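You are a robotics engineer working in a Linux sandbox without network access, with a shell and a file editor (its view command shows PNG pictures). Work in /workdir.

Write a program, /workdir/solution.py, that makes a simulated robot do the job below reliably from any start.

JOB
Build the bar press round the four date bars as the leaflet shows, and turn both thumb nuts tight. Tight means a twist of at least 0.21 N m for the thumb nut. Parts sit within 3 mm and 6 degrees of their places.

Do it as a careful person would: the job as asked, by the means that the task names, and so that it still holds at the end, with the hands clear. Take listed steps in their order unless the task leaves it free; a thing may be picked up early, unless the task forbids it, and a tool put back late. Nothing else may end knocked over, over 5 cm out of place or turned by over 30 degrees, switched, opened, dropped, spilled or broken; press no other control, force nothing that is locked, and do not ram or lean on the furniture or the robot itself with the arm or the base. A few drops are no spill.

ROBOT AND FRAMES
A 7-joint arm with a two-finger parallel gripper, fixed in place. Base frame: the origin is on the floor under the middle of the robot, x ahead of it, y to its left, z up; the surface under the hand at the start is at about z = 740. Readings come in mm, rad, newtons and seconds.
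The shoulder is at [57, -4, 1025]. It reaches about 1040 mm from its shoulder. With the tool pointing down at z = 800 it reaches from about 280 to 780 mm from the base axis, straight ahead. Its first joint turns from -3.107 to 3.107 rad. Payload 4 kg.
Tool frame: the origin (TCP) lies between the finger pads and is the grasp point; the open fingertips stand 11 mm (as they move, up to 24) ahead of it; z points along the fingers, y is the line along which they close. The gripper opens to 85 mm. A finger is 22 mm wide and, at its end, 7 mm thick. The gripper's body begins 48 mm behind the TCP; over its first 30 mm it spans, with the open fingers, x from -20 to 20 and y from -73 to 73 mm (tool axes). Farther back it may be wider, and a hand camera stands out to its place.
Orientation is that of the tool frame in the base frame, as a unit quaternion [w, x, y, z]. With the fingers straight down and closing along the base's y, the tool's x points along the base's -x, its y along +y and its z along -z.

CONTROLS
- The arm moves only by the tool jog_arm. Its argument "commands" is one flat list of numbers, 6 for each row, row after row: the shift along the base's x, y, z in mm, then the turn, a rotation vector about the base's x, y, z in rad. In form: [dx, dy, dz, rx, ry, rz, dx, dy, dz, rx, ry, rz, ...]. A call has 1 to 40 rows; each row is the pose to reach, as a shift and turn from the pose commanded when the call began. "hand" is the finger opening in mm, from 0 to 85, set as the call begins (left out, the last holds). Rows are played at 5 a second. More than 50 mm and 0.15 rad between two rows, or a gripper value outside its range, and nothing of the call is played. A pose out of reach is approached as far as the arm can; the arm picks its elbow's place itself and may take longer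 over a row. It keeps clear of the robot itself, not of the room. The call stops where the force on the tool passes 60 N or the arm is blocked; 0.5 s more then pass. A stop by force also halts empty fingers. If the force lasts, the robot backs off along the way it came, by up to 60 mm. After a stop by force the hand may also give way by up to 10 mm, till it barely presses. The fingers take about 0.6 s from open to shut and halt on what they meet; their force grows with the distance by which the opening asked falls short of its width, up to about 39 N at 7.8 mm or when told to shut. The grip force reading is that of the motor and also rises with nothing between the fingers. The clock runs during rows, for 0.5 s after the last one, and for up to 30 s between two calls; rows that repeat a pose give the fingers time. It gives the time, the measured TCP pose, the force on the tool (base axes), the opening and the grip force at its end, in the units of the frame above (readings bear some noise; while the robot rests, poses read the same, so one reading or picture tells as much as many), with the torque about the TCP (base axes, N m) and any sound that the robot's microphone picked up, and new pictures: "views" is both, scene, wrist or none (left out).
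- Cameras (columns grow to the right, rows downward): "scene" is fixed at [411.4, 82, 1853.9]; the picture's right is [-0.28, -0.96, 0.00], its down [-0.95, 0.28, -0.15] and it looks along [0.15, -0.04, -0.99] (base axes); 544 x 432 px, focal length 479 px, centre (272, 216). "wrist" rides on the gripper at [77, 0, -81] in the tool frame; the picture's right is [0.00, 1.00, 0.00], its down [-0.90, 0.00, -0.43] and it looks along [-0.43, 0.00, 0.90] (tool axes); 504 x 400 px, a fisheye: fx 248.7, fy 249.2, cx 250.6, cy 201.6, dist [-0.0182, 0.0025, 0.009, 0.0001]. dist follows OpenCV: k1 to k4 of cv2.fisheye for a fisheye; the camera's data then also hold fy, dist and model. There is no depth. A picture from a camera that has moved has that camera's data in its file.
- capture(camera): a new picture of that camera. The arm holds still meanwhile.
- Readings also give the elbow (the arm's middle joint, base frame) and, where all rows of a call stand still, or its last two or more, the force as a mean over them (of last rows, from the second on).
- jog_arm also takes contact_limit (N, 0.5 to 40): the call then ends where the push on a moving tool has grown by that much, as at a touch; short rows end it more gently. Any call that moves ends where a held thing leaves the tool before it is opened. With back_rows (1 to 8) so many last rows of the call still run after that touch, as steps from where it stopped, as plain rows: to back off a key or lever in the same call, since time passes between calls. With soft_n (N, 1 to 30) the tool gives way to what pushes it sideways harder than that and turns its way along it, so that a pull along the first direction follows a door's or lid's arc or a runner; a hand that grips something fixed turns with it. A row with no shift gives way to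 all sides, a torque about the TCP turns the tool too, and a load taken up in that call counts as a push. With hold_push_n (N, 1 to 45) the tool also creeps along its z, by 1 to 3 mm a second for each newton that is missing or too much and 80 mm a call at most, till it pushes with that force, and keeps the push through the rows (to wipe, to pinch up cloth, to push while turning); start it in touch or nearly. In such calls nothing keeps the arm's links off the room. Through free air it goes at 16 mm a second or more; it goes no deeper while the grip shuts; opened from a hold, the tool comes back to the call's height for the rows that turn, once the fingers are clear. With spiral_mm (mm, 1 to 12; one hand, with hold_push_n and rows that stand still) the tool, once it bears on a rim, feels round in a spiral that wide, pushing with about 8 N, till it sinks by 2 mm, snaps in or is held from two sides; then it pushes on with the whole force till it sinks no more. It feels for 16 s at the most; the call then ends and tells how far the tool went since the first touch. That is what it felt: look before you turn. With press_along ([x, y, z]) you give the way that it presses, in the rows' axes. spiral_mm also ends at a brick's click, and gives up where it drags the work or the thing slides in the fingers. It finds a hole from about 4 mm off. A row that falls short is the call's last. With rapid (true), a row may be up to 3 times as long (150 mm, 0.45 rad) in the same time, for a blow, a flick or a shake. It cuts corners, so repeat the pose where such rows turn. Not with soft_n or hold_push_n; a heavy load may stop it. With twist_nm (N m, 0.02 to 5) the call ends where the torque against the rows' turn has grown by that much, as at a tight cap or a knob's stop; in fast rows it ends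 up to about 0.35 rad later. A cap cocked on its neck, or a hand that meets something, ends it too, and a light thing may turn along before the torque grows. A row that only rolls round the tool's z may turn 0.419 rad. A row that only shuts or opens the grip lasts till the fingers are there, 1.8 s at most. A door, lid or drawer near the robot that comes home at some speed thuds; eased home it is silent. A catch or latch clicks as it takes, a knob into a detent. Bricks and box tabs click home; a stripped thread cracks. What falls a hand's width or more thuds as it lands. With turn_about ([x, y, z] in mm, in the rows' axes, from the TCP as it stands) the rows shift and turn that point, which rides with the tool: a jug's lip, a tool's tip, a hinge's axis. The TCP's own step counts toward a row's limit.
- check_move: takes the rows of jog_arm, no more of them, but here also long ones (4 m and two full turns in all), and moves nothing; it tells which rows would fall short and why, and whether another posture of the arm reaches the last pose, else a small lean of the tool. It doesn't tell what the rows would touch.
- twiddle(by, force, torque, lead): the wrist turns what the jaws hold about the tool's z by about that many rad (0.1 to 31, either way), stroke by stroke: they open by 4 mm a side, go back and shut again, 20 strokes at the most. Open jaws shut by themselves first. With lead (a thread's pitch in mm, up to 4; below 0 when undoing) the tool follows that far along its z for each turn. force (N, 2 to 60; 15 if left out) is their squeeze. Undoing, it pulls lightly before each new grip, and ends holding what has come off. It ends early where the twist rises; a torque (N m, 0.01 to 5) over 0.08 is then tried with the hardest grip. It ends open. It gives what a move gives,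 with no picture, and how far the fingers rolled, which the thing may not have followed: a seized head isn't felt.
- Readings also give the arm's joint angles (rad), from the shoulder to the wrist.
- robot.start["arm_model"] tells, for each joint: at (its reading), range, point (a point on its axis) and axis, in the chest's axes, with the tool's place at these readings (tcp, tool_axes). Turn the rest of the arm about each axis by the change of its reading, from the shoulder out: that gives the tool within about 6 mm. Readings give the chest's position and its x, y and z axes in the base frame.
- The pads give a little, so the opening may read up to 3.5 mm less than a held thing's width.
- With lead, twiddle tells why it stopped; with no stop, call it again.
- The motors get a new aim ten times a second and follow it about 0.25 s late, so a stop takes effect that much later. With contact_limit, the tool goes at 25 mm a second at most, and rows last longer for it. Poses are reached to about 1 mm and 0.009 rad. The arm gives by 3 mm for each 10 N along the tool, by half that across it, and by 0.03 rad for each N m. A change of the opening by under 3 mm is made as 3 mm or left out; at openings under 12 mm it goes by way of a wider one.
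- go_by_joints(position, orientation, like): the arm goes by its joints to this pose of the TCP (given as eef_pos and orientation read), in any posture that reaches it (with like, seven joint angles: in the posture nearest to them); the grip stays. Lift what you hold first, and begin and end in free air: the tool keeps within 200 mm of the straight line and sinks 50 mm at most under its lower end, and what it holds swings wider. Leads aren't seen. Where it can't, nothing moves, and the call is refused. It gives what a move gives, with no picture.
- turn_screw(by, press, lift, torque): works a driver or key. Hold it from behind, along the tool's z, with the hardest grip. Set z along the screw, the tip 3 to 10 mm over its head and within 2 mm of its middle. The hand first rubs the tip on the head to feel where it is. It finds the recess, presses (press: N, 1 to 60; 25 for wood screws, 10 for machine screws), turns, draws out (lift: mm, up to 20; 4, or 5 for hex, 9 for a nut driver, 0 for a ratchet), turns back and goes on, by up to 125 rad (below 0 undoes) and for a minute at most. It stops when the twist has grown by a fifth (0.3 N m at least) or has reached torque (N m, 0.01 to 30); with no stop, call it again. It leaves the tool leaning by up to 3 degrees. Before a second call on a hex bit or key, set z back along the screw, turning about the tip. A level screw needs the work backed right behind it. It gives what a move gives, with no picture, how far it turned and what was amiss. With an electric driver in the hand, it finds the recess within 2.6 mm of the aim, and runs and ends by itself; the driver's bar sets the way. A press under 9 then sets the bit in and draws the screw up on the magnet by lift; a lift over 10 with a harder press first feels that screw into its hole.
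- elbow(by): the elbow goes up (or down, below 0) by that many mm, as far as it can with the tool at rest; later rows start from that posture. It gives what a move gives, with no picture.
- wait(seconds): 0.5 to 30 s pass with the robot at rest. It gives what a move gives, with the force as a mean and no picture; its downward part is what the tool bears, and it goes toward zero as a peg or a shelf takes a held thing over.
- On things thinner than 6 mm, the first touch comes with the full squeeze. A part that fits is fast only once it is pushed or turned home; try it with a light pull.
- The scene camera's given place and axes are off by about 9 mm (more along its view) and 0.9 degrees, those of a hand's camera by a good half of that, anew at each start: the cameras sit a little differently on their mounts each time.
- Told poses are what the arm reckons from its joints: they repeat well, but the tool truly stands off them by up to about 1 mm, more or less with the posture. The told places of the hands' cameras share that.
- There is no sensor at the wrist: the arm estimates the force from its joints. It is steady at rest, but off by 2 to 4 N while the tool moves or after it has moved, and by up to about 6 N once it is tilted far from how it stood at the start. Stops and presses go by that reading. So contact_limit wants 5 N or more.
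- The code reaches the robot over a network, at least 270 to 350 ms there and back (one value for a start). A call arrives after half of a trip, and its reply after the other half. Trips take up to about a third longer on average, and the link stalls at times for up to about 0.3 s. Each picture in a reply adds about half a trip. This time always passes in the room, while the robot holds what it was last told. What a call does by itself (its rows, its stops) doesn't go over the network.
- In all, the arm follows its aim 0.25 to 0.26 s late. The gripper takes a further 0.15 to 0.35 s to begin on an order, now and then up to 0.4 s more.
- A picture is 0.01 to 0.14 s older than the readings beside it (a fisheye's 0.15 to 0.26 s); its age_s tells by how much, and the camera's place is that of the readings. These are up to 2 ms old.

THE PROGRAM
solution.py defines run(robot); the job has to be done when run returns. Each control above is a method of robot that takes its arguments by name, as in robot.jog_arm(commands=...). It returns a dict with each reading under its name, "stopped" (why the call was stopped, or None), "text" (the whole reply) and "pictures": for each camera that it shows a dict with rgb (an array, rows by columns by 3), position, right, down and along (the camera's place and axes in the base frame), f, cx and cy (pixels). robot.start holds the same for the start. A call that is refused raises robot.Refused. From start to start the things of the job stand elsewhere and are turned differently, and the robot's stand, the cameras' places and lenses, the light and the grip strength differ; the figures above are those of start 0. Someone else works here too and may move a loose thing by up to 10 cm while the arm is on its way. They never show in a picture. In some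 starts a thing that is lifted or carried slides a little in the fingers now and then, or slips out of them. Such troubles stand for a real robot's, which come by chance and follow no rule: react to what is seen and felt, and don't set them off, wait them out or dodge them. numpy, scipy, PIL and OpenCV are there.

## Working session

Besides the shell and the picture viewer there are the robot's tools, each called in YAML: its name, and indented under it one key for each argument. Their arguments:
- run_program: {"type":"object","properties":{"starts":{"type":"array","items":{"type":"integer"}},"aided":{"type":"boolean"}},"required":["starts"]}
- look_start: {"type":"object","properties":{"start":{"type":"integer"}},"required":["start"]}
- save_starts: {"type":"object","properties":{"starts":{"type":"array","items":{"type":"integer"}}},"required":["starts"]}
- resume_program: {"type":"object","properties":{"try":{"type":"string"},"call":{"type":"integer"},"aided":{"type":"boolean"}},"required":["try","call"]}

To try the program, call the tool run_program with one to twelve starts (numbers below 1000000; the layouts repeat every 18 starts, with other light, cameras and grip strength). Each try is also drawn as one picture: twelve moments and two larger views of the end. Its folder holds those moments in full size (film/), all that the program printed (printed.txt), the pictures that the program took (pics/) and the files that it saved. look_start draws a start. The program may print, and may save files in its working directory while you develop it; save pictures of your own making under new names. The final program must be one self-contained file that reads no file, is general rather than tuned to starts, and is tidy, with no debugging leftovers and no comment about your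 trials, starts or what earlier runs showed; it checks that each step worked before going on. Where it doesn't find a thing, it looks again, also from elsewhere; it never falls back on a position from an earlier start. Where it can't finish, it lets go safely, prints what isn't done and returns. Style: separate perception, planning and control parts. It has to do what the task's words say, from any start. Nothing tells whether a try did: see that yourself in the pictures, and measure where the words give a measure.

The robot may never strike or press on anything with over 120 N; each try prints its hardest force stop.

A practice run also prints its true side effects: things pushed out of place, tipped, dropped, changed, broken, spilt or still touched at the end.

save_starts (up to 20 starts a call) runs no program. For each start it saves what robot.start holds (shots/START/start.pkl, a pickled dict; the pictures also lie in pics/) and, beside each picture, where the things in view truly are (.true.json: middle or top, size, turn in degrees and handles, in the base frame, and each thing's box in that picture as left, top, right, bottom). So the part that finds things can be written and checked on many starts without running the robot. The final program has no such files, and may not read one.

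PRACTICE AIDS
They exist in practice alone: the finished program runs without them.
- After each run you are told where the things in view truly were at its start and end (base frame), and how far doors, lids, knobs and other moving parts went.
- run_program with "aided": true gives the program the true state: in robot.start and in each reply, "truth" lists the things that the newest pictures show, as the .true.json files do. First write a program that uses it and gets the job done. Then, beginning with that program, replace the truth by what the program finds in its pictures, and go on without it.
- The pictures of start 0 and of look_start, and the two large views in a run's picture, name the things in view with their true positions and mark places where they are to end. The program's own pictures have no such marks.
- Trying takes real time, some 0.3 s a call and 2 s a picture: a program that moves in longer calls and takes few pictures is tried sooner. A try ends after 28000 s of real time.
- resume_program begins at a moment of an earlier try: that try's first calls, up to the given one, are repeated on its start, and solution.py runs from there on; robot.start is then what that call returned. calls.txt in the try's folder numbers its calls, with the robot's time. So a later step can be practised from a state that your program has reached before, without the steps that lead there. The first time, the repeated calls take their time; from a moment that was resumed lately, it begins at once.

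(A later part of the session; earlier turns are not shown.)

run_program:
  starts: [54,57,58,59,60,62,65,66,67,68,70,71]
  aided: true

```text
start 54: the program ran to its end; ended at 2483 s after 552 calls; force stops 0; side effects: press plate on the floor; picture: runs/022_start54/film.png
truly, at the start (base frame, mm): press base middle [671.0, 44.0, 791.0], turned 167.0 degrees; grooved wall middle [741.0, 320.0, 762.0], turned -90.0 degrees; grooved wall middle [788.0, 320.0, 762.0], turned 90.0 degrees; parting plate middle [658.0, 408.0, 764.0], turned -90.0 degrees; parting plate middle [658.0, 364.0, 764.0], turned -90.0 degrees; parting plate middle [658.0, 320.0, 764.0], turned -90.0 degrees; parting plate middle [658.0, 276.0, 764.0], turned -90.0 degrees; parting plate middle [658.0, 232.0, 764.0], turned -90.0 degrees; date bar middle [548.0, 443.0, 758.0], turned -55.0 degrees; pressing block middle [537.0, -181.0, 765.0], turned -86.0 degrees; date bar middle [545.0, 348.0, 758.0], turned -90.0 degrees; pressing block middle [541.0, -239.0, 765.0], turned -86.0 degrees; date bar middle [545.0, 292.0, 758.0], turned -90.0 degrees; pressing block middle [491.0, -286.0, 765.0], turned -87.0 degrees; date bar middle [545.0, 236.0, 758.0], turned -90.0 degrees; pressing block middle [578.0, -401.0, 763.0], turned 109.0 degrees
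truly, at the end (base frame, mm): press base middle [655.0, 46.0, 791.0], turned 169.0 degrees; grooved wall middle [665.0, 94.0, 765.0], turned 169.0 degrees; grooved wall middle [647.0, -1.0, 765.0], turned -11.0 degrees; parting plate middle [622.0, 53.0, 770.0], turned -11.0 degrees; parting plate middle [272.0, 129.0, 2.0], turned 170.0 degrees; parting plate middle [656.0, 46.0, 771.0], turned -11.0 degrees; parting plate middle [665.0, 65.0, 753.0], turned -108.0 degrees; parting plate middle [690.0, 39.0, 771.0], turned -11.0 degrees; date bar middle [548.0, 443.0, 758.0], turned -55.0 degrees; pressing block middle [537.0, -181.0, 765.0], turned -86.0 degrees; date bar middle [545.0, 348.0, 758.0], turned -90.0 degrees; pressing block middle [541.0, -239.0, 765.0], turned -86.0 degrees; date bar middle [545.0, 292.0, 758.0], turned -90.0 degrees; pressing block middle [491.0, -286.0, 765.0], turned -87.0 degrees; date bar middle [545.0, 236.0, 758.0], turned -90.0 degrees; pressing block middle [578.0, -402.0, 763.0], turned 109.0 degrees
dropped on purpose; looking again
dropped on purpose; looking again
dropped on purpose; looking again
dropped on purpose; looking again
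the plate isn't where it was; looking again
there is no way to take the plate; looking again
there is no way to take the plate; looking again
there is no way to take the plate; looking again
there is no way to take the plate; looking again
the plate isn't where it was; looking again
the plate isn't where it was; looking again
there is no way to take the plate; looking again
there is no way to take the plate; looking again
the plate was moved; looking again
the plate isn't where it was; looking again
there is no way to take the plate; looking again
there is no way to take the plate; looking again
the plate isn't where it was; looking again
there is no way to take the plate; looking again
something is in the way above the plate; looking again
there is no way to take the plate; looking again
there is no way to take the plate; looking again
the plate isn't where it was; looking again
there is no way to take the plate; looking again
there is no way to take the plate; looking again
the plate isn't where it was; looking again
the plate isn't where it was; looking again
something is in the way above the plate; looking again
the plate isn't where it was; looking again
Not finished: too many attempts have failed. The press isn't screwed down. Not built in: plate, plate, bar, bar, bar, bar, block, block, block, block, beam, spacer, spacer, nut, nut.
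calls 553 pics 419 robot s 2483.1 real 4538 cpu 810

start 57: the program ran to its end; ended at 3872 s after 976 calls; force stops 0; side effects: none; picture: runs/022_start57/film.png
truly, at the start (base frame, mm): press base middle [471.0, 87.0, 791.0], turned -54.0 degrees; grooved wall middle [598.0, 350.0, 762.0], turned -94.0 degrees; grooved wall middle [638.0, 370.0, 762.0], turned 90.0 degrees; parting plate middle [508.0, 458.0, 764.0], turned -90.0 degrees; parting plate middle [508.0, 414.0, 764.0], turned -90.0 degrees; parting plate middle [508.0, 370.0, 764.0], turned -90.0 degrees; parting plate middle [508.0, 326.0, 764.0], turned -90.0 degrees; parting plate middle [508.0, 282.0, 764.0], turned -90.0 degrees; date bar middle [406.0, 436.0, 758.0], turned 97.0 degrees; pressing block middle [394.0, -164.0, 765.0], turned -86.0 degrees; date bar middle [437.0, 517.0, 750.0], turned 89.0 degrees; pressing block middle [361.0, -230.0, 765.0], turned 108.0 degrees; date bar middle [395.0, 342.0, 758.0], turned -90.0 degrees; pressing block middle [402.0, -280.0, 765.0], turned -86.0 degrees; date bar middle [395.0, 286.0, 758.0], turned -90.0 degrees; pressing block middle [406.0, -338.0, 765.0], turned -86.0 degrees
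truly, at the end (base frame, mm): press base middle [471.0, 87.0, 791.0], turned -54.0 degrees; grooved wall middle [510.0, 116.0, 765.0], turned 126.0 degrees; grooved wall middle [432.0, 59.0, 765.0], turned -54.0 degrees; parting plate middle [431.0, 144.0, 767.0], turned -54.0 degrees; parting plate middle [512.0, 30.0, 767.0], turned -54.0 degrees; parting plate middle [491.0, 59.0, 767.0], turned -54.0 degrees; parting plate middle [471.0, 88.0, 767.0], turned -54.0 degrees; parting plate middle [451.0, 116.0, 767.0], turned -54.0 degrees; pressing block middle [441.0, 131.0, 788.0], turned -54.0 degrees; pressing block middle [460.0, 103.0, 788.0], turned 126.0 degrees; pressing block middle [481.0, 75.0, 788.0], turned -54.0 degrees; pressing block middle [501.0, 46.0, 788.0], turned -54.0 degrees; press bridge middle [471.0, 88.0, 812.0], turned -54.0 degrees; spacer collar middle [409.0, 176.0, 826.0], turned 59.0 degrees; spacer collar middle [535.0, 0.0, 825.0], turned 107.0 degrees; thumb nut middle [534.0, 0.0, 839.0], turned 35.0 degrees
dropped on purpose; looking again
dropped on purpose; looking again
dropped on purpose; looking again
dropped on purpose; looking again
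dropped on purpose; looking again
the nut isn't held as it should be (opening 30.0 mm); looking again
the nut isn't held as it should be (opening 0.0 mm); looking again
the nut isn't held as it should be (opening 0.0 mm); looking again
the nut isn't held as it should be (opening 0.0 mm); looking again
the nut isn't held as it should be (opening 0.0 mm); looking again
the nut isn't held as it should be (opening 0.0 mm); looking again
the nut isn't held as it should be (opening 0.0 mm); looking again
the nut isn't held as it should be (opening 6.4 mm); looking again
the nut has left the hand; looking again
the nut isn't held as it should be (opening 0.0 mm); looking again
the nut isn't held as it should be (opening 0.0 mm); looking again
the nut isn't held as it should be (opening 0.0 mm); looking again
Not finished: the nuts don't get tight. The press isn't screwed down. Not built in: nothing.
calls 977 pics 462 robot s 3871.8 real 6819 cpu 704

start 58: the program ran to its end; ended at 2406 s after 610 calls; force stops 0; side effects: none; picture: runs/022_start58/film.png
truly, at the start (base frame, mm): press base middle [530.0, 0.0, 791.0], turned 10.0 degrees; grooved wall middle [641.0, 320.0, 762.0], turned -90.0 degrees; grooved wall middle [688.0, 320.0, 762.0], turned 90.0 degrees; parting plate middle [558.0, 408.0, 764.0], turned -90.0 degrees; parting plate middle [558.0, 364.0, 764.0], turned -90.0 degrees; parting plate middle [558.0, 320.0, 764.0], turned -90.0 degrees; parting plate middle [558.0, 276.0, 764.0], turned -90.0 degrees; parting plate middle [558.0, 232.0, 764.0], turned -90.0 degrees; date bar middle [456.0, 420.0, 758.0], turned -31.0 degrees; pressing block middle [448.0, -183.0, 765.0], turned -90.0 degrees; date bar middle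 [445.0, 348.0, 758.0], turned -90.0 degrees; pressing block middle [448.0, -241.0, 765.0], turned -90.0 degrees; date bar middle [445.0, 292.0, 758.0], turned -90.0 degrees; pressing block middle [448.0, -299.0, 765.0], turned -90.0 degrees; date bar middle [445.0, 236.0, 758.0], turned -90.0 degrees; pressing block middle [448.0, -357.0, 765.0], turned -90.0 degrees
truly, at the end (base frame, mm): press base middle [530.0, 0.0, 791.0], turned 10.0 degrees; grooved wall middle [521.0, 48.0, 765.0], turned -170.0 degrees; grooved wall middle [539.0, -47.0, 765.0], turned 10.0 degrees; parting plate middle [599.0, 13.0, 767.0], turned -169.0 degrees; parting plate middle [462.0, -12.0, 767.0], turned -169.0 degrees; parting plate middle [565.0, 7.0, 767.0], turned -169.0 degrees; parting plate middle [530.0, 1.0, 767.0], turned -169.0 degrees; parting plate middle [496.0, -6.0, 767.0], turned -169.0 degrees; date bar middle [582.0, 9.0, 761.0], turned -169.0 degrees; pressing block middle [448.0, -183.0, 765.0], turned -90.0 degrees; date bar middle [512.0, 1.0, 790.0], turned -169.0 degrees; pressing block middle [448.0, -241.0, 765.0], turned -90.0 degrees; date bar middle [509.0, 17.0, 805.0], turned -170.0 degrees; pressing block middle [448.0, -299.0, 765.0], turned -90.0 degrees; date bar middle [514.0, -18.0, 777.0], turned 10.0 degrees; pressing block middle [448.0, -357.0, 765.0], turned -90.0 degrees
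dropped on purpose; looking again
dropped on purpose; looking again
dropped on purpose; looking again
the bar doesn't sit in its place; looking again
the bar was moved; looking again
the bar isn't where it was; looking again
the bar doesn't sit in its place; looking again
the bar isn't where it was; looking again
the bar isn't where it was; looking again
the bar isn't where it was; looking again
the bar isn't where it was; looking again
the bar isn't where it was; looking again
the bar doesn't sit in its place; looking again
the bar isn't where it was; looking again
the bar doesn't sit in its place; looking again
the bar isn't where it was; looking again
the bar isn't where it was; looking again
the bar doesn't sit in its place; looking again
the bar isn't where it was; looking again
there is no way to take the bar; looking again
the bar was moved; looking again
the bar doesn't sit in its place; looking again
the bar isn't where it was; looking again
the bar isn't where it was; looking again
the bar isn't where it was; looking again
Not finished: too many attempts have failed. The press isn't screwed down. Not built in: bar, bar, bar, block, block, block, block, beam, spacer, spacer, nut, nut.
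calls 611 pics 423 robot s 2406.2 real 4588 cpu 797

start 59: the program ran to its end; ended at 3597 s after 941 calls; force stops 0; side effects: press plate on the floor; picture: runs/022_start59/film.png
truly, at the start (base frame, mm): press base middle [574.0, 21.0, 791.0], turned 172.0 degrees; grooved wall middle [691.0, 320.0, 762.0], turned -90.0 degrees; grooved wall middle [735.0, 280.0, 762.0], turned -92.0 degrees; parting plate middle [608.0, 408.0, 764.0], turned -90.0 degrees; parting plate middle [608.0, 364.0, 764.0], turned -90.0 degrees; parting plate middle [608.0, 320.0, 764.0], turned -90.0 degrees; parting plate middle [608.0, 276.0, 764.0], turned -90.0 degrees; parting plate middle [608.0, 232.0, 764.0], turned -90.0 degrees; date bar middle [495.0, 404.0, 758.0], turned -90.0 degrees; pressing block middle [503.0, -187.0, 765.0], turned -91.0 degrees; date bar middle [495.0, 348.0, 758.0], turned -90.0 degrees; pressing block middle [484.0, -248.0, 765.0], turned 70.0 degrees; date bar middle [475.0, 302.0, 758.0], turned 87.0 degrees; pressing block middle [501.0, -303.0, 765.0], turned -91.0 degrees; date bar middle [495.0, 236.0, 758.0], turned -90.0 degrees; pressing block middle [538.0, -380.0, 765.0], turned -34.0 degrees
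truly, at the end (base frame, mm): press base middle [574.0, 21.0, 791.0], turned 172.0 degrees; grooved wall middle [581.0, 69.0, 765.0], turned 172.0 degrees; grooved wall middle [567.0, -26.0, 765.0], turned 172.0 degrees; parting plate middle [644.0, 12.0, 767.0], turned -8.0 degrees; parting plate middle [-376.0, 517.0, 2.0], turned 126.0 degrees; parting plate middle [575.0, 21.0, 767.0], turned -8.0 degrees; parting plate middle [505.0, 32.0, 767.0], turned -9.0 degrees; parting plate middle [609.0, 15.0, 767.0], turned -8.0 degrees; pressing block middle [522.0, 28.0, 788.0], turned -8.0 degrees; pressing block middle [554.0, 23.0, 788.0], turned 171.0 degrees; pressing block middle [627.0, 13.0, 788.0], turned -8.0 degrees; pressing block middle [592.0, 19.0, 788.0], turned 172.0 degrees; press bridge middle [574.0, 21.0, 812.0], turned -9.0 degrees; spacer collar middle [468.0, 37.0, 825.0], turned -95.0 degrees; spacer collar middle [681.0, 6.0, 826.0], turned -54.0 degrees; thumb nut middle [467.0, 37.0, 840.0], turned 66.0 degrees
dropped on purpose; looking again
dropped on purpose; looking again
dropped on purpose; looking again
dropped on purpose; looking again
the plate isn't where it was; looking again
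the plate isn't where it was; looking again
there is no way to take the plate; looking again
there is no way to take the plate; looking again
there is no way to take the plate; looking again
the plate isn't where it was; looking again
the plate isn't where it was; looking again
there is no way to take the plate; looking again
there is no way to take the plate; looking again
The press is built and both nuts are tight.
calls 942 pics 439 robot s 3597.1 real 5982 cpu 602

start 60: the program ran to its end; ended at 2169 s after 625 calls; force stops 0; side effects: none; picture: runs/022_start60/film.png
truly, at the start (base frame, mm): press base middle [523.0, 38.0, 791.0], turned 154.0 degrees; grooved wall middle [641.0, 320.0, 762.0], turned -90.0 degrees; grooved wall middle [688.0, 320.0, 762.0], turned 90.0 degrees; parting plate middle [558.0, 408.0, 764.0], turned -90.0 degrees; parting plate middle [558.0, 364.0, 764.0], turned -90.0 degrees; parting plate middle [558.0, 320.0, 764.0], turned -90.0 degrees; parting plate middle [558.0, 276.0, 764.0], turned -90.0 degrees; parting plate middle [558.0, 232.0, 764.0], turned -90.0 degrees; date bar middle [506.0, 463.0, 750.0], turned -89.0 degrees; pressing block middle [439.0, -187.0, 765.0], turned -85.0 degrees; date bar middle [463.0, 384.0, 758.0], turned -25.0 degrees; pressing block middle [541.0, -242.0, 765.0], turned -4.0 degrees; date bar middle [445.0, 292.0, 758.0], turned -90.0 degrees; pressing block middle [402.0, -294.0, 765.0], turned -82.0 degrees; date bar middle [445.0, 236.0, 758.0], turned -90.0 degrees; pressing block middle [449.0, -409.0, 763.0], turned -66.0 degrees
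truly, at the end (base frame, mm): press base middle [523.0, 38.0, 791.0], turned 154.0 degrees; grooved wall middle [545.0, 81.0, 765.0], turned 154.0 degrees; grooved wall middle [503.0, -5.0, 765.0], turned -26.0 degrees; parting plate middle [587.0, 8.0, 767.0], turned -26.0 degrees; parting plate middle [460.0, 68.0, 767.0], turned -26.0 degrees; parting plate middle [556.0, 23.0, 767.0], turned -26.0 degrees; parting plate middle [524.0, 38.0, 767.0], turned -25.0 degrees; parting plate middle [491.0, 53.0, 767.0], turned -26.0 degrees; pressing block middle [508.0, 46.0, 788.0], turned -26.0 degrees; pressing block middle [475.0, 61.0, 788.0], turned 155.0 degrees; pressing block middle [540.0, 29.0, 788.0], turned -26.0 degrees; pressing block middle [571.0, 14.0, 788.0], turned -26.0 degrees; press bridge middle [524.0, 38.0, 812.0], turned -26.0 degrees; spacer collar middle [622.0, -9.0, 825.0], turned -49.0 degrees; spacer collar middle [427.0, 85.0, 825.0], turned 62.0 degrees; thumb nut middle [621.0, -9.0, 840.0], turned 51.0 degrees
dropped on purpose; looking again
dropped on purpose; looking again
dropped on purpose; looking again
dropped on purpose; looking again
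dropped on purpose; looking again
The press is built and both nuts are tight.
calls 626 pics 277 robot s 2168.5 real 3835 cpu 264

start 62: the program ran to its end; ended at 2749 s after 777 calls; force stops 0; side effects: none; picture: runs/022_start62/film.png
truly, at the start (base frame, mm): press base middle [659.0, -11.0, 791.0], turned -91.0 degrees; grooved wall middle [747.0, 236.0, 762.0], turned 91.0 degrees; grooved wall middle [788.0, 270.0, 762.0], turned 90.0 degrees; parting plate middle [658.0, 358.0, 764.0], turned -90.0 degrees; parting plate middle [658.0, 314.0, 764.0], turned -90.0 degrees; parting plate middle [658.0, 270.0, 764.0], turned -90.0 degrees; parting plate middle [658.0, 226.0, 764.0], turned -90.0 degrees; parting plate middle [658.0, 182.0, 764.0], turned -90.0 degrees; date bar middle [547.0, 410.0, 756.0], turned 127.0 degrees; pressing block middle [556.0, -244.0, 765.0], turned -93.0 degrees; date bar middle [545.0, 298.0, 758.0], turned -90.0 degrees; pressing block middle [553.0, -302.0, 765.0], turned -93.0 degrees; date bar middle [545.0, 242.0, 758.0], turned -90.0 degrees; pressing block middle [606.0, -358.0, 765.0], turned 97.0 degrees; date bar middle [545.0, 186.0, 758.0], turned -90.0 degrees; pressing block middle [505.0, -437.0, 765.0], turned -24.0 degrees
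truly, at the end (base frame, mm): press base middle [659.0, -11.0, 791.0], turned -91.0 degrees; grooved wall middle [707.0, -11.0, 765.0], turned 89.0 degrees; grooved wall middle [610.0, -11.0, 765.0], turned -91.0 degrees; parting plate middle [659.0, -10.0, 767.0], turned -90.0 degrees; parting plate middle [659.0, -81.0, 767.0], turned -90.0 degrees; parting plate middle [661.0, 59.0, 767.0], turned -91.0 degrees; parting plate middle [660.0, 24.0, 767.0], turned -90.0 degrees; parting plate middle [659.0, -45.0, 767.0], turned -90.0 degrees; date bar middle [660.0, 41.0, 761.0], turned 89.0 degrees; pressing block middle [660.0, 7.0, 788.0], turned -91.0 degrees; pressing block middle [658.0, -27.0, 788.0], turned -90.0 degrees; pressing block middle [658.0, -63.0, 788.0], turned 89.0 degrees; pressing block middle [660.0, 42.0, 788.0], turned 90.0 degrees; press bridge middle [659.0, -11.0, 812.0], turned -91.0 degrees; spacer collar middle [661.0, 97.0, 826.0], turned 20.0 degrees; thumb nut middle [657.0, -119.0, 840.0], turned 138.0 degrees
dropped on purpose; looking again
dropped on purpose; looking again
dropped on purpose; looking again
dropped on purpose; looking again
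the plate doesn't show in the hand; looking again
the plate isn't where it was; looking again
the plate isn't held as it should be (opening 0.0 mm); looking again
the plate isn't held as it should be (opening 0.0 mm); looking again
The press is built and both nuts are tight.
calls 778 pics 338 robot s 2748.5 real 4792 cpu 368

start 65: the program ran to its end; ended at 2798 s after 722 calls; force stops 0; side effects: none; picture: runs/022_start65/film.png
truly, at the start (base frame, mm): press base middle [563.0, 161.0, 791.0], turned -27.0 degrees; grooved wall middle [691.0, 420.0, 762.0], turned -90.0 degrees; grooved wall middle [738.0, 420.0, 762.0], turned 90.0 degrees; parting plate middle [608.0, 508.0, 764.0], turned -90.0 degrees; parting plate middle [608.0, 464.0, 764.0], turned -90.0 degrees; parting plate middle [608.0, 420.0, 764.0], turned -90.0 degrees; parting plate middle [608.0, 376.0, 764.0], turned -90.0 degrees; parting plate middle [608.0, 332.0, 764.0], turned -90.0 degrees; date bar middle [526.0, 542.0, 758.0], turned 12.0 degrees; pressing block middle [442.0, -98.0, 765.0], turned -69.0 degrees; date bar middle [495.0, 448.0, 758.0], turned -90.0 degrees; pressing block middle [501.0, -149.0, 765.0], turned -84.0 degrees; date bar middle [495.0, 392.0, 758.0], turned -90.0 degrees; pressing block middle [462.0, -223.0, 765.0], turned -69.0 degrees; date bar middle [495.0, 336.0, 758.0], turned -90.0 degrees; pressing block middle [484.0, -299.0, 765.0], turned 93.0 degrees
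truly, at the end (base frame, mm): press base middle [563.0, 162.0, 791.0], turned -27.0 degrees; grooved wall middle [584.0, 205.0, 765.0], turned 153.0 degrees; grooved wall middle [541.0, 119.0, 765.0], turned -27.0 degrees; parting plate middle [625.0, 130.0, 767.0], turned -26.0 degrees; parting plate middle [500.0, 194.0, 767.0], turned -26.0 degrees; parting plate middle [594.0, 147.0, 767.0], turned -27.0 degrees; parting plate middle [563.0, 163.0, 767.0], turned -26.0 degrees; parting plate middle [532.0, 178.0, 767.0], turned -27.0 degrees; pressing block middle [516.0, 186.0, 788.0], turned -27.0 degrees; pressing block middle [611.0, 138.0, 788.0], turned -26.0 degrees; pressing block middle [547.0, 170.0, 788.0], turned -27.0 degrees; pressing block middle [578.0, 154.0, 788.0], turned 154.0 degrees; press bridge middle [563.0, 163.0, 812.0], turned -27.0 degrees; spacer collar middle [467.0, 211.0, 825.0], turned -134.0 degrees; thumb nut middle [659.0, 113.0, 840.0], turned -168.0 degrees; thumb nut middle [466.0, 210.0, 840.0], turned -177.0 degrees
the wall was moved; looking again
the arm didn't get there: stopped in row 3: the held thing left the tool; the commanded pose is now the measured one; looking again
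dropped on purpose; looking again
dropped on purpose; looking again
dropped on purpose; looking again
dropped on purpose; looking again
dropped on purpose; looking again
the nut isn't held as it should be (opening 0.0 mm); looking again
Not finished: the nuts don't get tight. The press isn't screwed down. Not built in: nothing.
calls 723 pics 334 robot s 2797.9 real 5355 cpu 393

start 66: the program ran to its end; ended at 2243 s after 585 calls; force stops 0; side effects: none; picture: runs/022_start66/film.png
truly, at the start (base frame, mm): press base middle [524.0, 113.0, 791.0], turned 161.0 degrees; grooved wall middle [641.0, 420.0, 762.0], turned -90.0 degrees; grooved wall middle [688.0, 420.0, 762.0], turned 90.0 degrees; parting plate middle [558.0, 508.0, 764.0], turned -90.0 degrees; parting plate middle [558.0, 464.0, 764.0], turned -90.0 degrees; parting plate middle [558.0, 420.0, 764.0], turned -90.0 degrees; parting plate middle [558.0, 376.0, 764.0], turned -90.0 degrees; parting plate middle [558.0, 332.0, 764.0], turned -90.0 degrees; date bar middle [445.0, 504.0, 758.0], turned -90.0 degrees; pressing block middle [433.0, -100.0, 765.0], turned -78.0 degrees; date bar middle [445.0, 448.0, 758.0], turned -90.0 degrees; pressing block middle [445.0, -156.0, 765.0], turned -78.0 degrees; date bar middle [631.0, 564.0, 754.0], turned 97.0 degrees; pressing block middle [457.0, -213.0, 765.0], turned -78.0 degrees; date bar middle [440.0, 391.0, 758.0], turned -109.0 degrees; pressing block middle [497.0, -290.0, 765.0], turned 24.0 degrees
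truly, at the end (base frame, mm): press base middle [524.0, 113.0, 791.0], turned 161.0 degrees; grooved wall middle [539.0, 159.0, 765.0], turned 162.0 degrees; grooved wall middle [509.0, 68.0, 765.0], turned -18.0 degrees; parting plate middle [590.0, 91.0, 767.0], turned -18.0 degrees; parting plate middle [457.0, 136.0, 767.0], turned -18.0 degrees; parting plate middle [557.0, 103.0, 767.0], turned -18.0 degrees; parting plate middle [524.0, 114.0, 767.0], turned -19.0 degrees; parting plate middle [491.0, 125.0, 767.0], turned -18.0 degrees; date bar middle [472.0, 131.0, 761.0], turned -18.0 degrees; pressing block middle [433.0, -100.0, 765.0], turned -78.0 degrees; date bar middle [539.0, 108.0, 761.0], turned -20.0 degrees; pressing block middle [445.0, -156.0, 765.0], turned -78.0 degrees; date bar middle [632.0, 566.0, 750.0], turned 95.0 degrees; pressing block middle [457.0, -213.0, 765.0], turned -78.0 degrees; date bar middle [508.0, 119.0, 761.0], turned -18.0 degrees; pressing block middle [497.0, -290.0, 765.0], turned 24.0 degrees
the bar was moved; looking again
the bar isn't held as it should be (opening 25.7 mm); looking again
the bar isn't held as it should be (opening 26.1 mm); looking again
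the bar isn't held as it should be (opening 26.1 mm); looking again
the bar doesn't show in the hand; looking again
the bar doesn't show in the hand; looking again
the bar doesn't show in the hand; looking again
the bar doesn't show in the hand; looking again
the bar doesn't show in the hand; looking again
the bar doesn't show in the hand; looking again
the bar isn't held as it should be (opening 26.1 mm); looking again
the bar isn't held as it should be (opening 26.1 mm); looking again
the bar doesn't show in the hand; looking again
the bar doesn't show in the hand; looking again
the bar doesn't show in the hand; looking again
the bar doesn't show in the hand; looking again
the bar doesn't show in the hand; looking again
Not finished: too many attempts have failed. The press isn't screwed down. Not built in: bar, block, block, block, block, beam, spacer, spacer, nut, nut.
calls 586 pics 350 robot s 2242.9 real 3871 cpu 528

start 67: the program ran to its end; ended at 3362 s after 877 calls; force stops 0; side effects: none; picture: runs/022_start67/film.png
truly, at the start (base frame, mm): press base middle [572.0, 36.0, 791.0], turned -18.0 degrees; grooved wall middle [691.0, 320.0, 762.0], turned -90.0 degrees; grooved wall middle [738.0, 320.0, 762.0], turned 90.0 degrees; parting plate middle [608.0, 408.0, 764.0], turned -90.0 degrees; parting plate middle [608.0, 364.0, 764.0], turned -90.0 degrees; parting plate middle [608.0, 320.0, 764.0], turned -90.0 degrees; parting plate middle [608.0, 276.0, 764.0], turned -90.0 degrees; parting plate middle [608.0, 232.0, 764.0], turned -90.0 degrees; date bar middle [514.0, 450.0, 757.0], turned -153.0 degrees; pressing block middle [498.0, -183.0, 765.0], turned -90.0 degrees; date bar middle [495.0, 348.0, 758.0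], turned -90.0 degrees; pressing block middle [610.0, -383.0, 765.0], turned -77.0 degrees; date bar middle [495.0, 292.0, 758.0], turned -90.0 degrees; pressing block middle [450.0, -252.0, 765.0], turned -53.0 degrees; date bar middle [495.0, 236.0, 758.0], turned -90.0 degrees; pressing block middle [483.0, -400.0, 764.0], turned 138.0 degrees
truly, at the end (base frame, mm): press base middle [572.0, 36.0, 791.0], turned -18.0 degrees; grooved wall middle [587.0, 81.0, 765.0], turned 162.0 degrees; grooved wall middle [557.0, -10.0, 765.0], turned -18.0 degrees; parting plate middle [639.0, 13.0, 767.0], turned -18.0 degrees; parting plate middle [505.0, 57.0, 767.0], turned -18.0 degrees; parting plate middle [606.0, 25.0, 767.0], turned -18.0 degrees; parting plate middle [573.0, 35.0, 767.0], turned -18.0 degrees; parting plate middle [539.0, 46.0, 767.0], turned -18.0 degrees; date bar middle [556.0, 41.0, 761.0], turned 162.0 degrees; pressing block middle [498.0, -183.0, 765.0], turned -90.0 degrees; date bar middle [597.0, 168.0, 755.0], turned -21.0 degrees; pressing block middle [610.0, -383.0, 765.0], turned -77.0 degrees; date bar middle [589.0, 30.0, 761.0], turned -18.0 degrees; pressing block middle [450.0, -252.0, 765.0], turned -53.0 degrees; date bar middle [521.0, 52.0, 761.0], turned 162.0 degrees; pressing block middle [483.0, -400.0, 764.0], turned 138.0 degrees
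dropped on purpose; looking again
the bar was moved; looking again
dropped on purpose; looking again
dropped on purpose; looking again
the bar doesn't show in the hand; looking again
the bar doesn't show in the hand; looking again
the bar doesn't show in the hand; looking again
the bar doesn't show in the hand; looking again
the bar doesn't show in the hand; looking again
the bar doesn't show in the hand; looking again
the bar doesn't show in the hand; looking again
the bar doesn't show in the hand; looking again
the bar isn't held as it should be (opening 25.7 mm); looking again
the bar isn't held as it should be (opening 26.0 mm); looking again
the bar isn't held as it should be (opening 26.0 mm); looking again
the bar isn't held as it should be (opening 26.0 mm); looking again
the bar doesn't show in the hand; looking again
the bar doesn't show in the hand; looking again
the bar isn't held as it should be (opening 25.7 mm); looking again
the bar doesn't show in the hand; looking again
the bar doesn't show in the hand; looking again
the bar doesn't show in the hand; looking again
the bar doesn't show in the hand; looking again
the bar doesn't show in the hand; looking again
the bar doesn't show in the hand; looking again
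the bar doesn't show in the hand; looking again
the bar doesn't show in the hand; looking again
the bar doesn't show in the hand; looking again
Not finished: too many attempts have failed. The press isn't screwed down. Not built in: bar, block, block, block, block, beam, spacer, spacer, nut, nut.
calls 878 pics 528 robot s 3361.8 real 5072 cpu 826

start 68: the simulator could not run this start; take another

start 70: the simulator could not run this start; take another

start 71: the program ran to its end; ended at 2340 s after 607 calls; force stops 0; side effects: none; picture: runs/022_start71/film.png
truly, at the start (base frame, mm): press base middle [585.0, 67.0, 791.0], turned 46.0 degrees; grooved wall middle [691.0, 370.0, 762.0], turned -90.0 degrees; grooved wall middle [738.0, 370.0, 762.0], turned 90.0 degrees; parting plate middle [608.0, 458.0, 764.0], turned -90.0 degrees; parting plate middle [608.0, 414.0, 764.0], turned -90.0 degrees; parting plate middle [608.0, 370.0, 764.0], turned -90.0 degrees; parting plate middle [608.0, 326.0, 764.0], turned -90.0 degrees; parting plate middle [608.0, 282.0, 764.0], turned -90.0 degrees; date bar middle [495.0, 454.0, 758.0], turned -90.0 degrees; pressing block middle [498.0, -133.0, 765.0], turned -90.0 degrees; date bar middle [546.0, 509.0, 755.0], turned 75.0 degrees; pressing block middle [498.0, -191.0, 765.0], turned -90.0 degrees; date bar middle [489.0, 371.0, 758.0], turned -24.0 degrees; pressing block middle [498.0, -249.0, 765.0], turned -90.0 degrees; date bar middle [495.0, 286.0, 758.0], turned -90.0 degrees; pressing block middle [497.0, -342.0, 765.0], turned 159.0 degrees
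truly, at the end (base frame, mm): press base middle [587.0, 66.0, 791.0], turned 45.0 degrees; grooved wall middle [553.0, 100.0, 765.0], turned -135.0 degrees; grooved wall middle [621.0, 32.0, 765.0], turned 45.0 degrees; parting plate middle [637.0, 116.0, 767.0], turned -135.0 degrees; parting plate middle [538.0, 17.0, 767.0], turned -135.0 degrees; parting plate middle [612.0, 91.0, 767.0], turned -135.0 degrees; parting plate middle [588.0, 66.0, 767.0], turned -135.0 degrees; parting plate middle [563.0, 42.0, 767.0], turned -135.0 degrees; date bar middle [551.0, 29.0, 761.0], turned -135.0 degrees; pressing block middle [498.0, -133.0, 765.0], turned -90.0 degrees; date bar middle [546.0, 506.0, 755.0], turned 71.0 degrees; pressing block middle [498.0, -191.0, 765.0], turned -90.0 degrees; date bar middle [599.0, 79.0, 761.0], turned -135.0 degrees; pressing block middle [498.0, -249.0, 765.0], turned -90.0 degrees; date bar middle [575.0, 54.0, 761.0], turned -135.0 degrees; pressing block middle [497.0, -342.0, 765.0], turned 159.0 degrees
the plate doesn't show in the hand; looking again
the bar doesn't show in the hand; looking again
the bar doesn't show in the hand; looking again
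the bar doesn't show in the hand; looking again
the bar isn't held as it should be (opening 25.6 mm); looking again
the bar doesn't show in the hand; looking again
the bar doesn't show in the hand; looking again
the bar doesn't show in the hand; looking again
the bar isn't held as it should be (opening 30.0 mm); looking again
the bar has left the hand; looking again
the bar doesn't show in the hand; looking again
the bar doesn't show in the hand; looking again
the bar isn't held as it should be (opening 25.6 mm); looking again
the bar isn't held as it should be (opening 26.0 mm); looking again
the bar isn't held as it should be (opening 25.6 mm); looking again
the bar isn't held as it should be (opening 26.0 mm); looking again
the bar isn't held as it should be (opening 26.0 mm); looking again
Not finished: too many attempts have failed. The press isn't screwed down. Not built in: bar, block, block, block, block, beam, spacer, spacer, nut, nut.
calls 608 pics 354 robot s 2339.8 real 4177 cpu 574
```

```bash
cd /workdir; for r in runs/022*; do [ -f $r/notes.txt ] || continue; echo -n "${r:9} "; grep twi $r/notes.txt | grep "'by': 2.5" | sed -E 's/.*fingers rolled: ([0-9.]+) strokes: ([0-9]+)( stopped)?.*/\1s\2\3/; s/ stopped/T/; s/2.513//' | tr '\n' ' '; echo; grep NUTDIAG $r/notes.txt; done
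```

```text
start54 
start57 s2 s2 s2 s2 s2 0.733s2T s3 s3 s2 s2 s2 s2 s2 0.314s2T s4 0.367s2T 0.0s2T s2 0.0s2T s2 s3 s3 s3 s3 0.017s2T s2 0.017s2T s2 
[934] NUTDIAG yaw None | 0.12 STOP r0 t0.08,0.26,0.13 f19.7 yaw None | 0.21 STOP r33 t-0.02,0.09,-0.01 f19.5 yaw None | 0.27 no r34 t0.2,0.16,0.3 f19.4 yaw None | 0.33 no r34 t0.1,0.21,0.45 f19.6 yaw None | 0.45 no r34 t-0.05,0.12,0.29 f20.3 yaw None | 0.7 no r34 t0.04,0.1,0.23 f19.9 yaw None
[975] NUTDIAG yaw None | 0.12 STOP r0 t0.02,0.18,0.14 f19.3 yaw None | 0.21 no r34 t0.09,0.04,0.17 f19.5 yaw None | 0.27 STOP r5 t0.02,-0.01,0.05 f20.1 yaw None | 0.33 no r34 t0.05,0.05,0.32 f19.4 yaw None | 0.45 no r34 t0.14,0.19,0.22 f19.3 yaw None | 0.7 no r34 t0.04,0.08,0.27 f20.3 yaw None
start58 
start59 s2 s2 s2 s2 0.192s2T 0.035s2T 0.157s2T 0.035s2T 
[940] NUTDIAG yaw None | 0.12 STOP r3 t0.08,0.08,-0.34 f31.5 yaw None | 0.21 STOP r12 t-0.04,0.07,-0.15 f30.7 yaw None | 0.27 STOP r12 t0.0,-0.09,-0.31 f30.4 yaw None | 0.33 STOP r13 t-0.04,-0.29,-0.11 f31.2 yaw None | 0.45 STOP r14 t-0.05,0.03,0.16 f30.8 yaw None | 0.7 no r34 t-0.01,0.04,0.12 f30.8 yaw None
start60 s2 s2 s2 s2 1.012s2T 0.017s2T 0.297s2T 0.017s2T 
[624] NUTDIAG yaw None | 0.12 STOP r13 t0.1,-0.16,-0.23 f30.6 yaw None | 0.21 STOP r13 t0.05,-0.09,-0.12 f30.8 yaw None | 0.27 STOP r13 t0.21,0.17,-0.08 f30.8 yaw None | 0.33 STOP r13 t0.11,0.2,0.18 f30.6 yaw None | 0.45 STOP r15 t0.16,0.22,0.12 f30.7 yaw None | 0.7 no r34 t0.1,0.27,0.25 f30.4 yaw None
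start62 s2 s2 s2 s2 0.384s2T 0.297s2T 1.03s2T 0.14s2T 
[735] NUTDIAG yaw None | 0.12 STOP r1 t-0.06,0.05,-0.34 f37.9 yaw None | 0.21 STOP r1 t-0.03,0.01,-0.23 f37.3 yaw None | 0.27 STOP r1 t-0.04,-0.19,-0.28 f37.6 yaw None | 0.33 STOP r2 t-0.04,-0.01,-0.05 f37.9 yaw None | 0.45 STOP r3 t-0.05,-0.15,-0.04 f37.6 yaw None | 0.7 no r34 t0.01,0.1,-0.11 f38.1 yaw None
[776] NUTDIAG yaw None | 0.12 STOP r-0 t-0.07,0.09,0.03 f37.6 yaw None | 0.21 STOP r0 t0.07,0.12,0.12 f37.5 yaw None | 0.27 STOP r1 t0.07,0.22,0.01 f37.7 yaw None | 0.33 STOP r1 t-0.18,-0.17,-0.02 f37.7 yaw None | 0.45 STOP r2 t-0.06,0.04,-0.04 f37.9 yaw None | 0.7 STOP r10 t-0.02,-0.17,-0.12 f37.6 yaw None
start65 s2 s2 s2 2.286s3T s2 1.92s3T 0.192s2T s4 s2 s3 s2 s3 s2 1.92s3T s3 0.017s2T s3 0.017s2T s2 1.92s3T s2 0.017s2T s2 0.0s2T 0.384s2T 0.017s2T s2 0.0s2T 
[721] NUTDIAG yaw None | 0.12 STOP r1 t-0.02,0.1,-0.05 f23.2 yaw None | 0.21 STOP r7 t0.09,-0.01,0.03 f22.9 yaw None | 0.27 STOP r21 t0.16,0.15,0.02 f22.3 yaw None | 0.33 STOP r21 t0.02,-0.01,0.0 f22.6 yaw None | 0.45 no r34 t0.16,0.13,0.26 f22.8 yaw None | 0.7 no r34 t0.2,0.18,0.49 f22.7 yaw None
start66 
start67 
start71 
```

```bash
cd /workdir; wc -l src/*.py; cat dev/drops.txt | head -80; ls runs | tail -30
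```

```text
  131 src/10_geometry.py
  167 src/20_models.py
  103 src/30_camera.py
  169 src/31_fit.py
  389 src/32_find.py
  422 src/40_plan.py
  116 src/50_arm.py
  423 src/60_job.py
 1920 total
_A={'wall':1,'plate':3,'diag':1}; _B={'bar':3,'block':2,'diag':1}; _C={'beam':1,'spacer':2,'nut':2,'diag':1}
_MODES={14:_A,0:_A,5:_A,8:_A,4:_B,6:_B,13:_B,16:_B,3:_C,11:_C,17:_C,12:_C}
018_start4
018_start48
019_start22
019_start3
019_start4
020_start4
021_start54
021_start57
021_start58
021_start59
021_start60
021_start62
021_start65
021_start66
021_start67
021_start68
021_start70
021_start71
022_start54
022_start57
022_start58
022_start59
022_start60
022_start62
022_start65
022_start66
022_start67
022_start68
022_start70
022_start71
```

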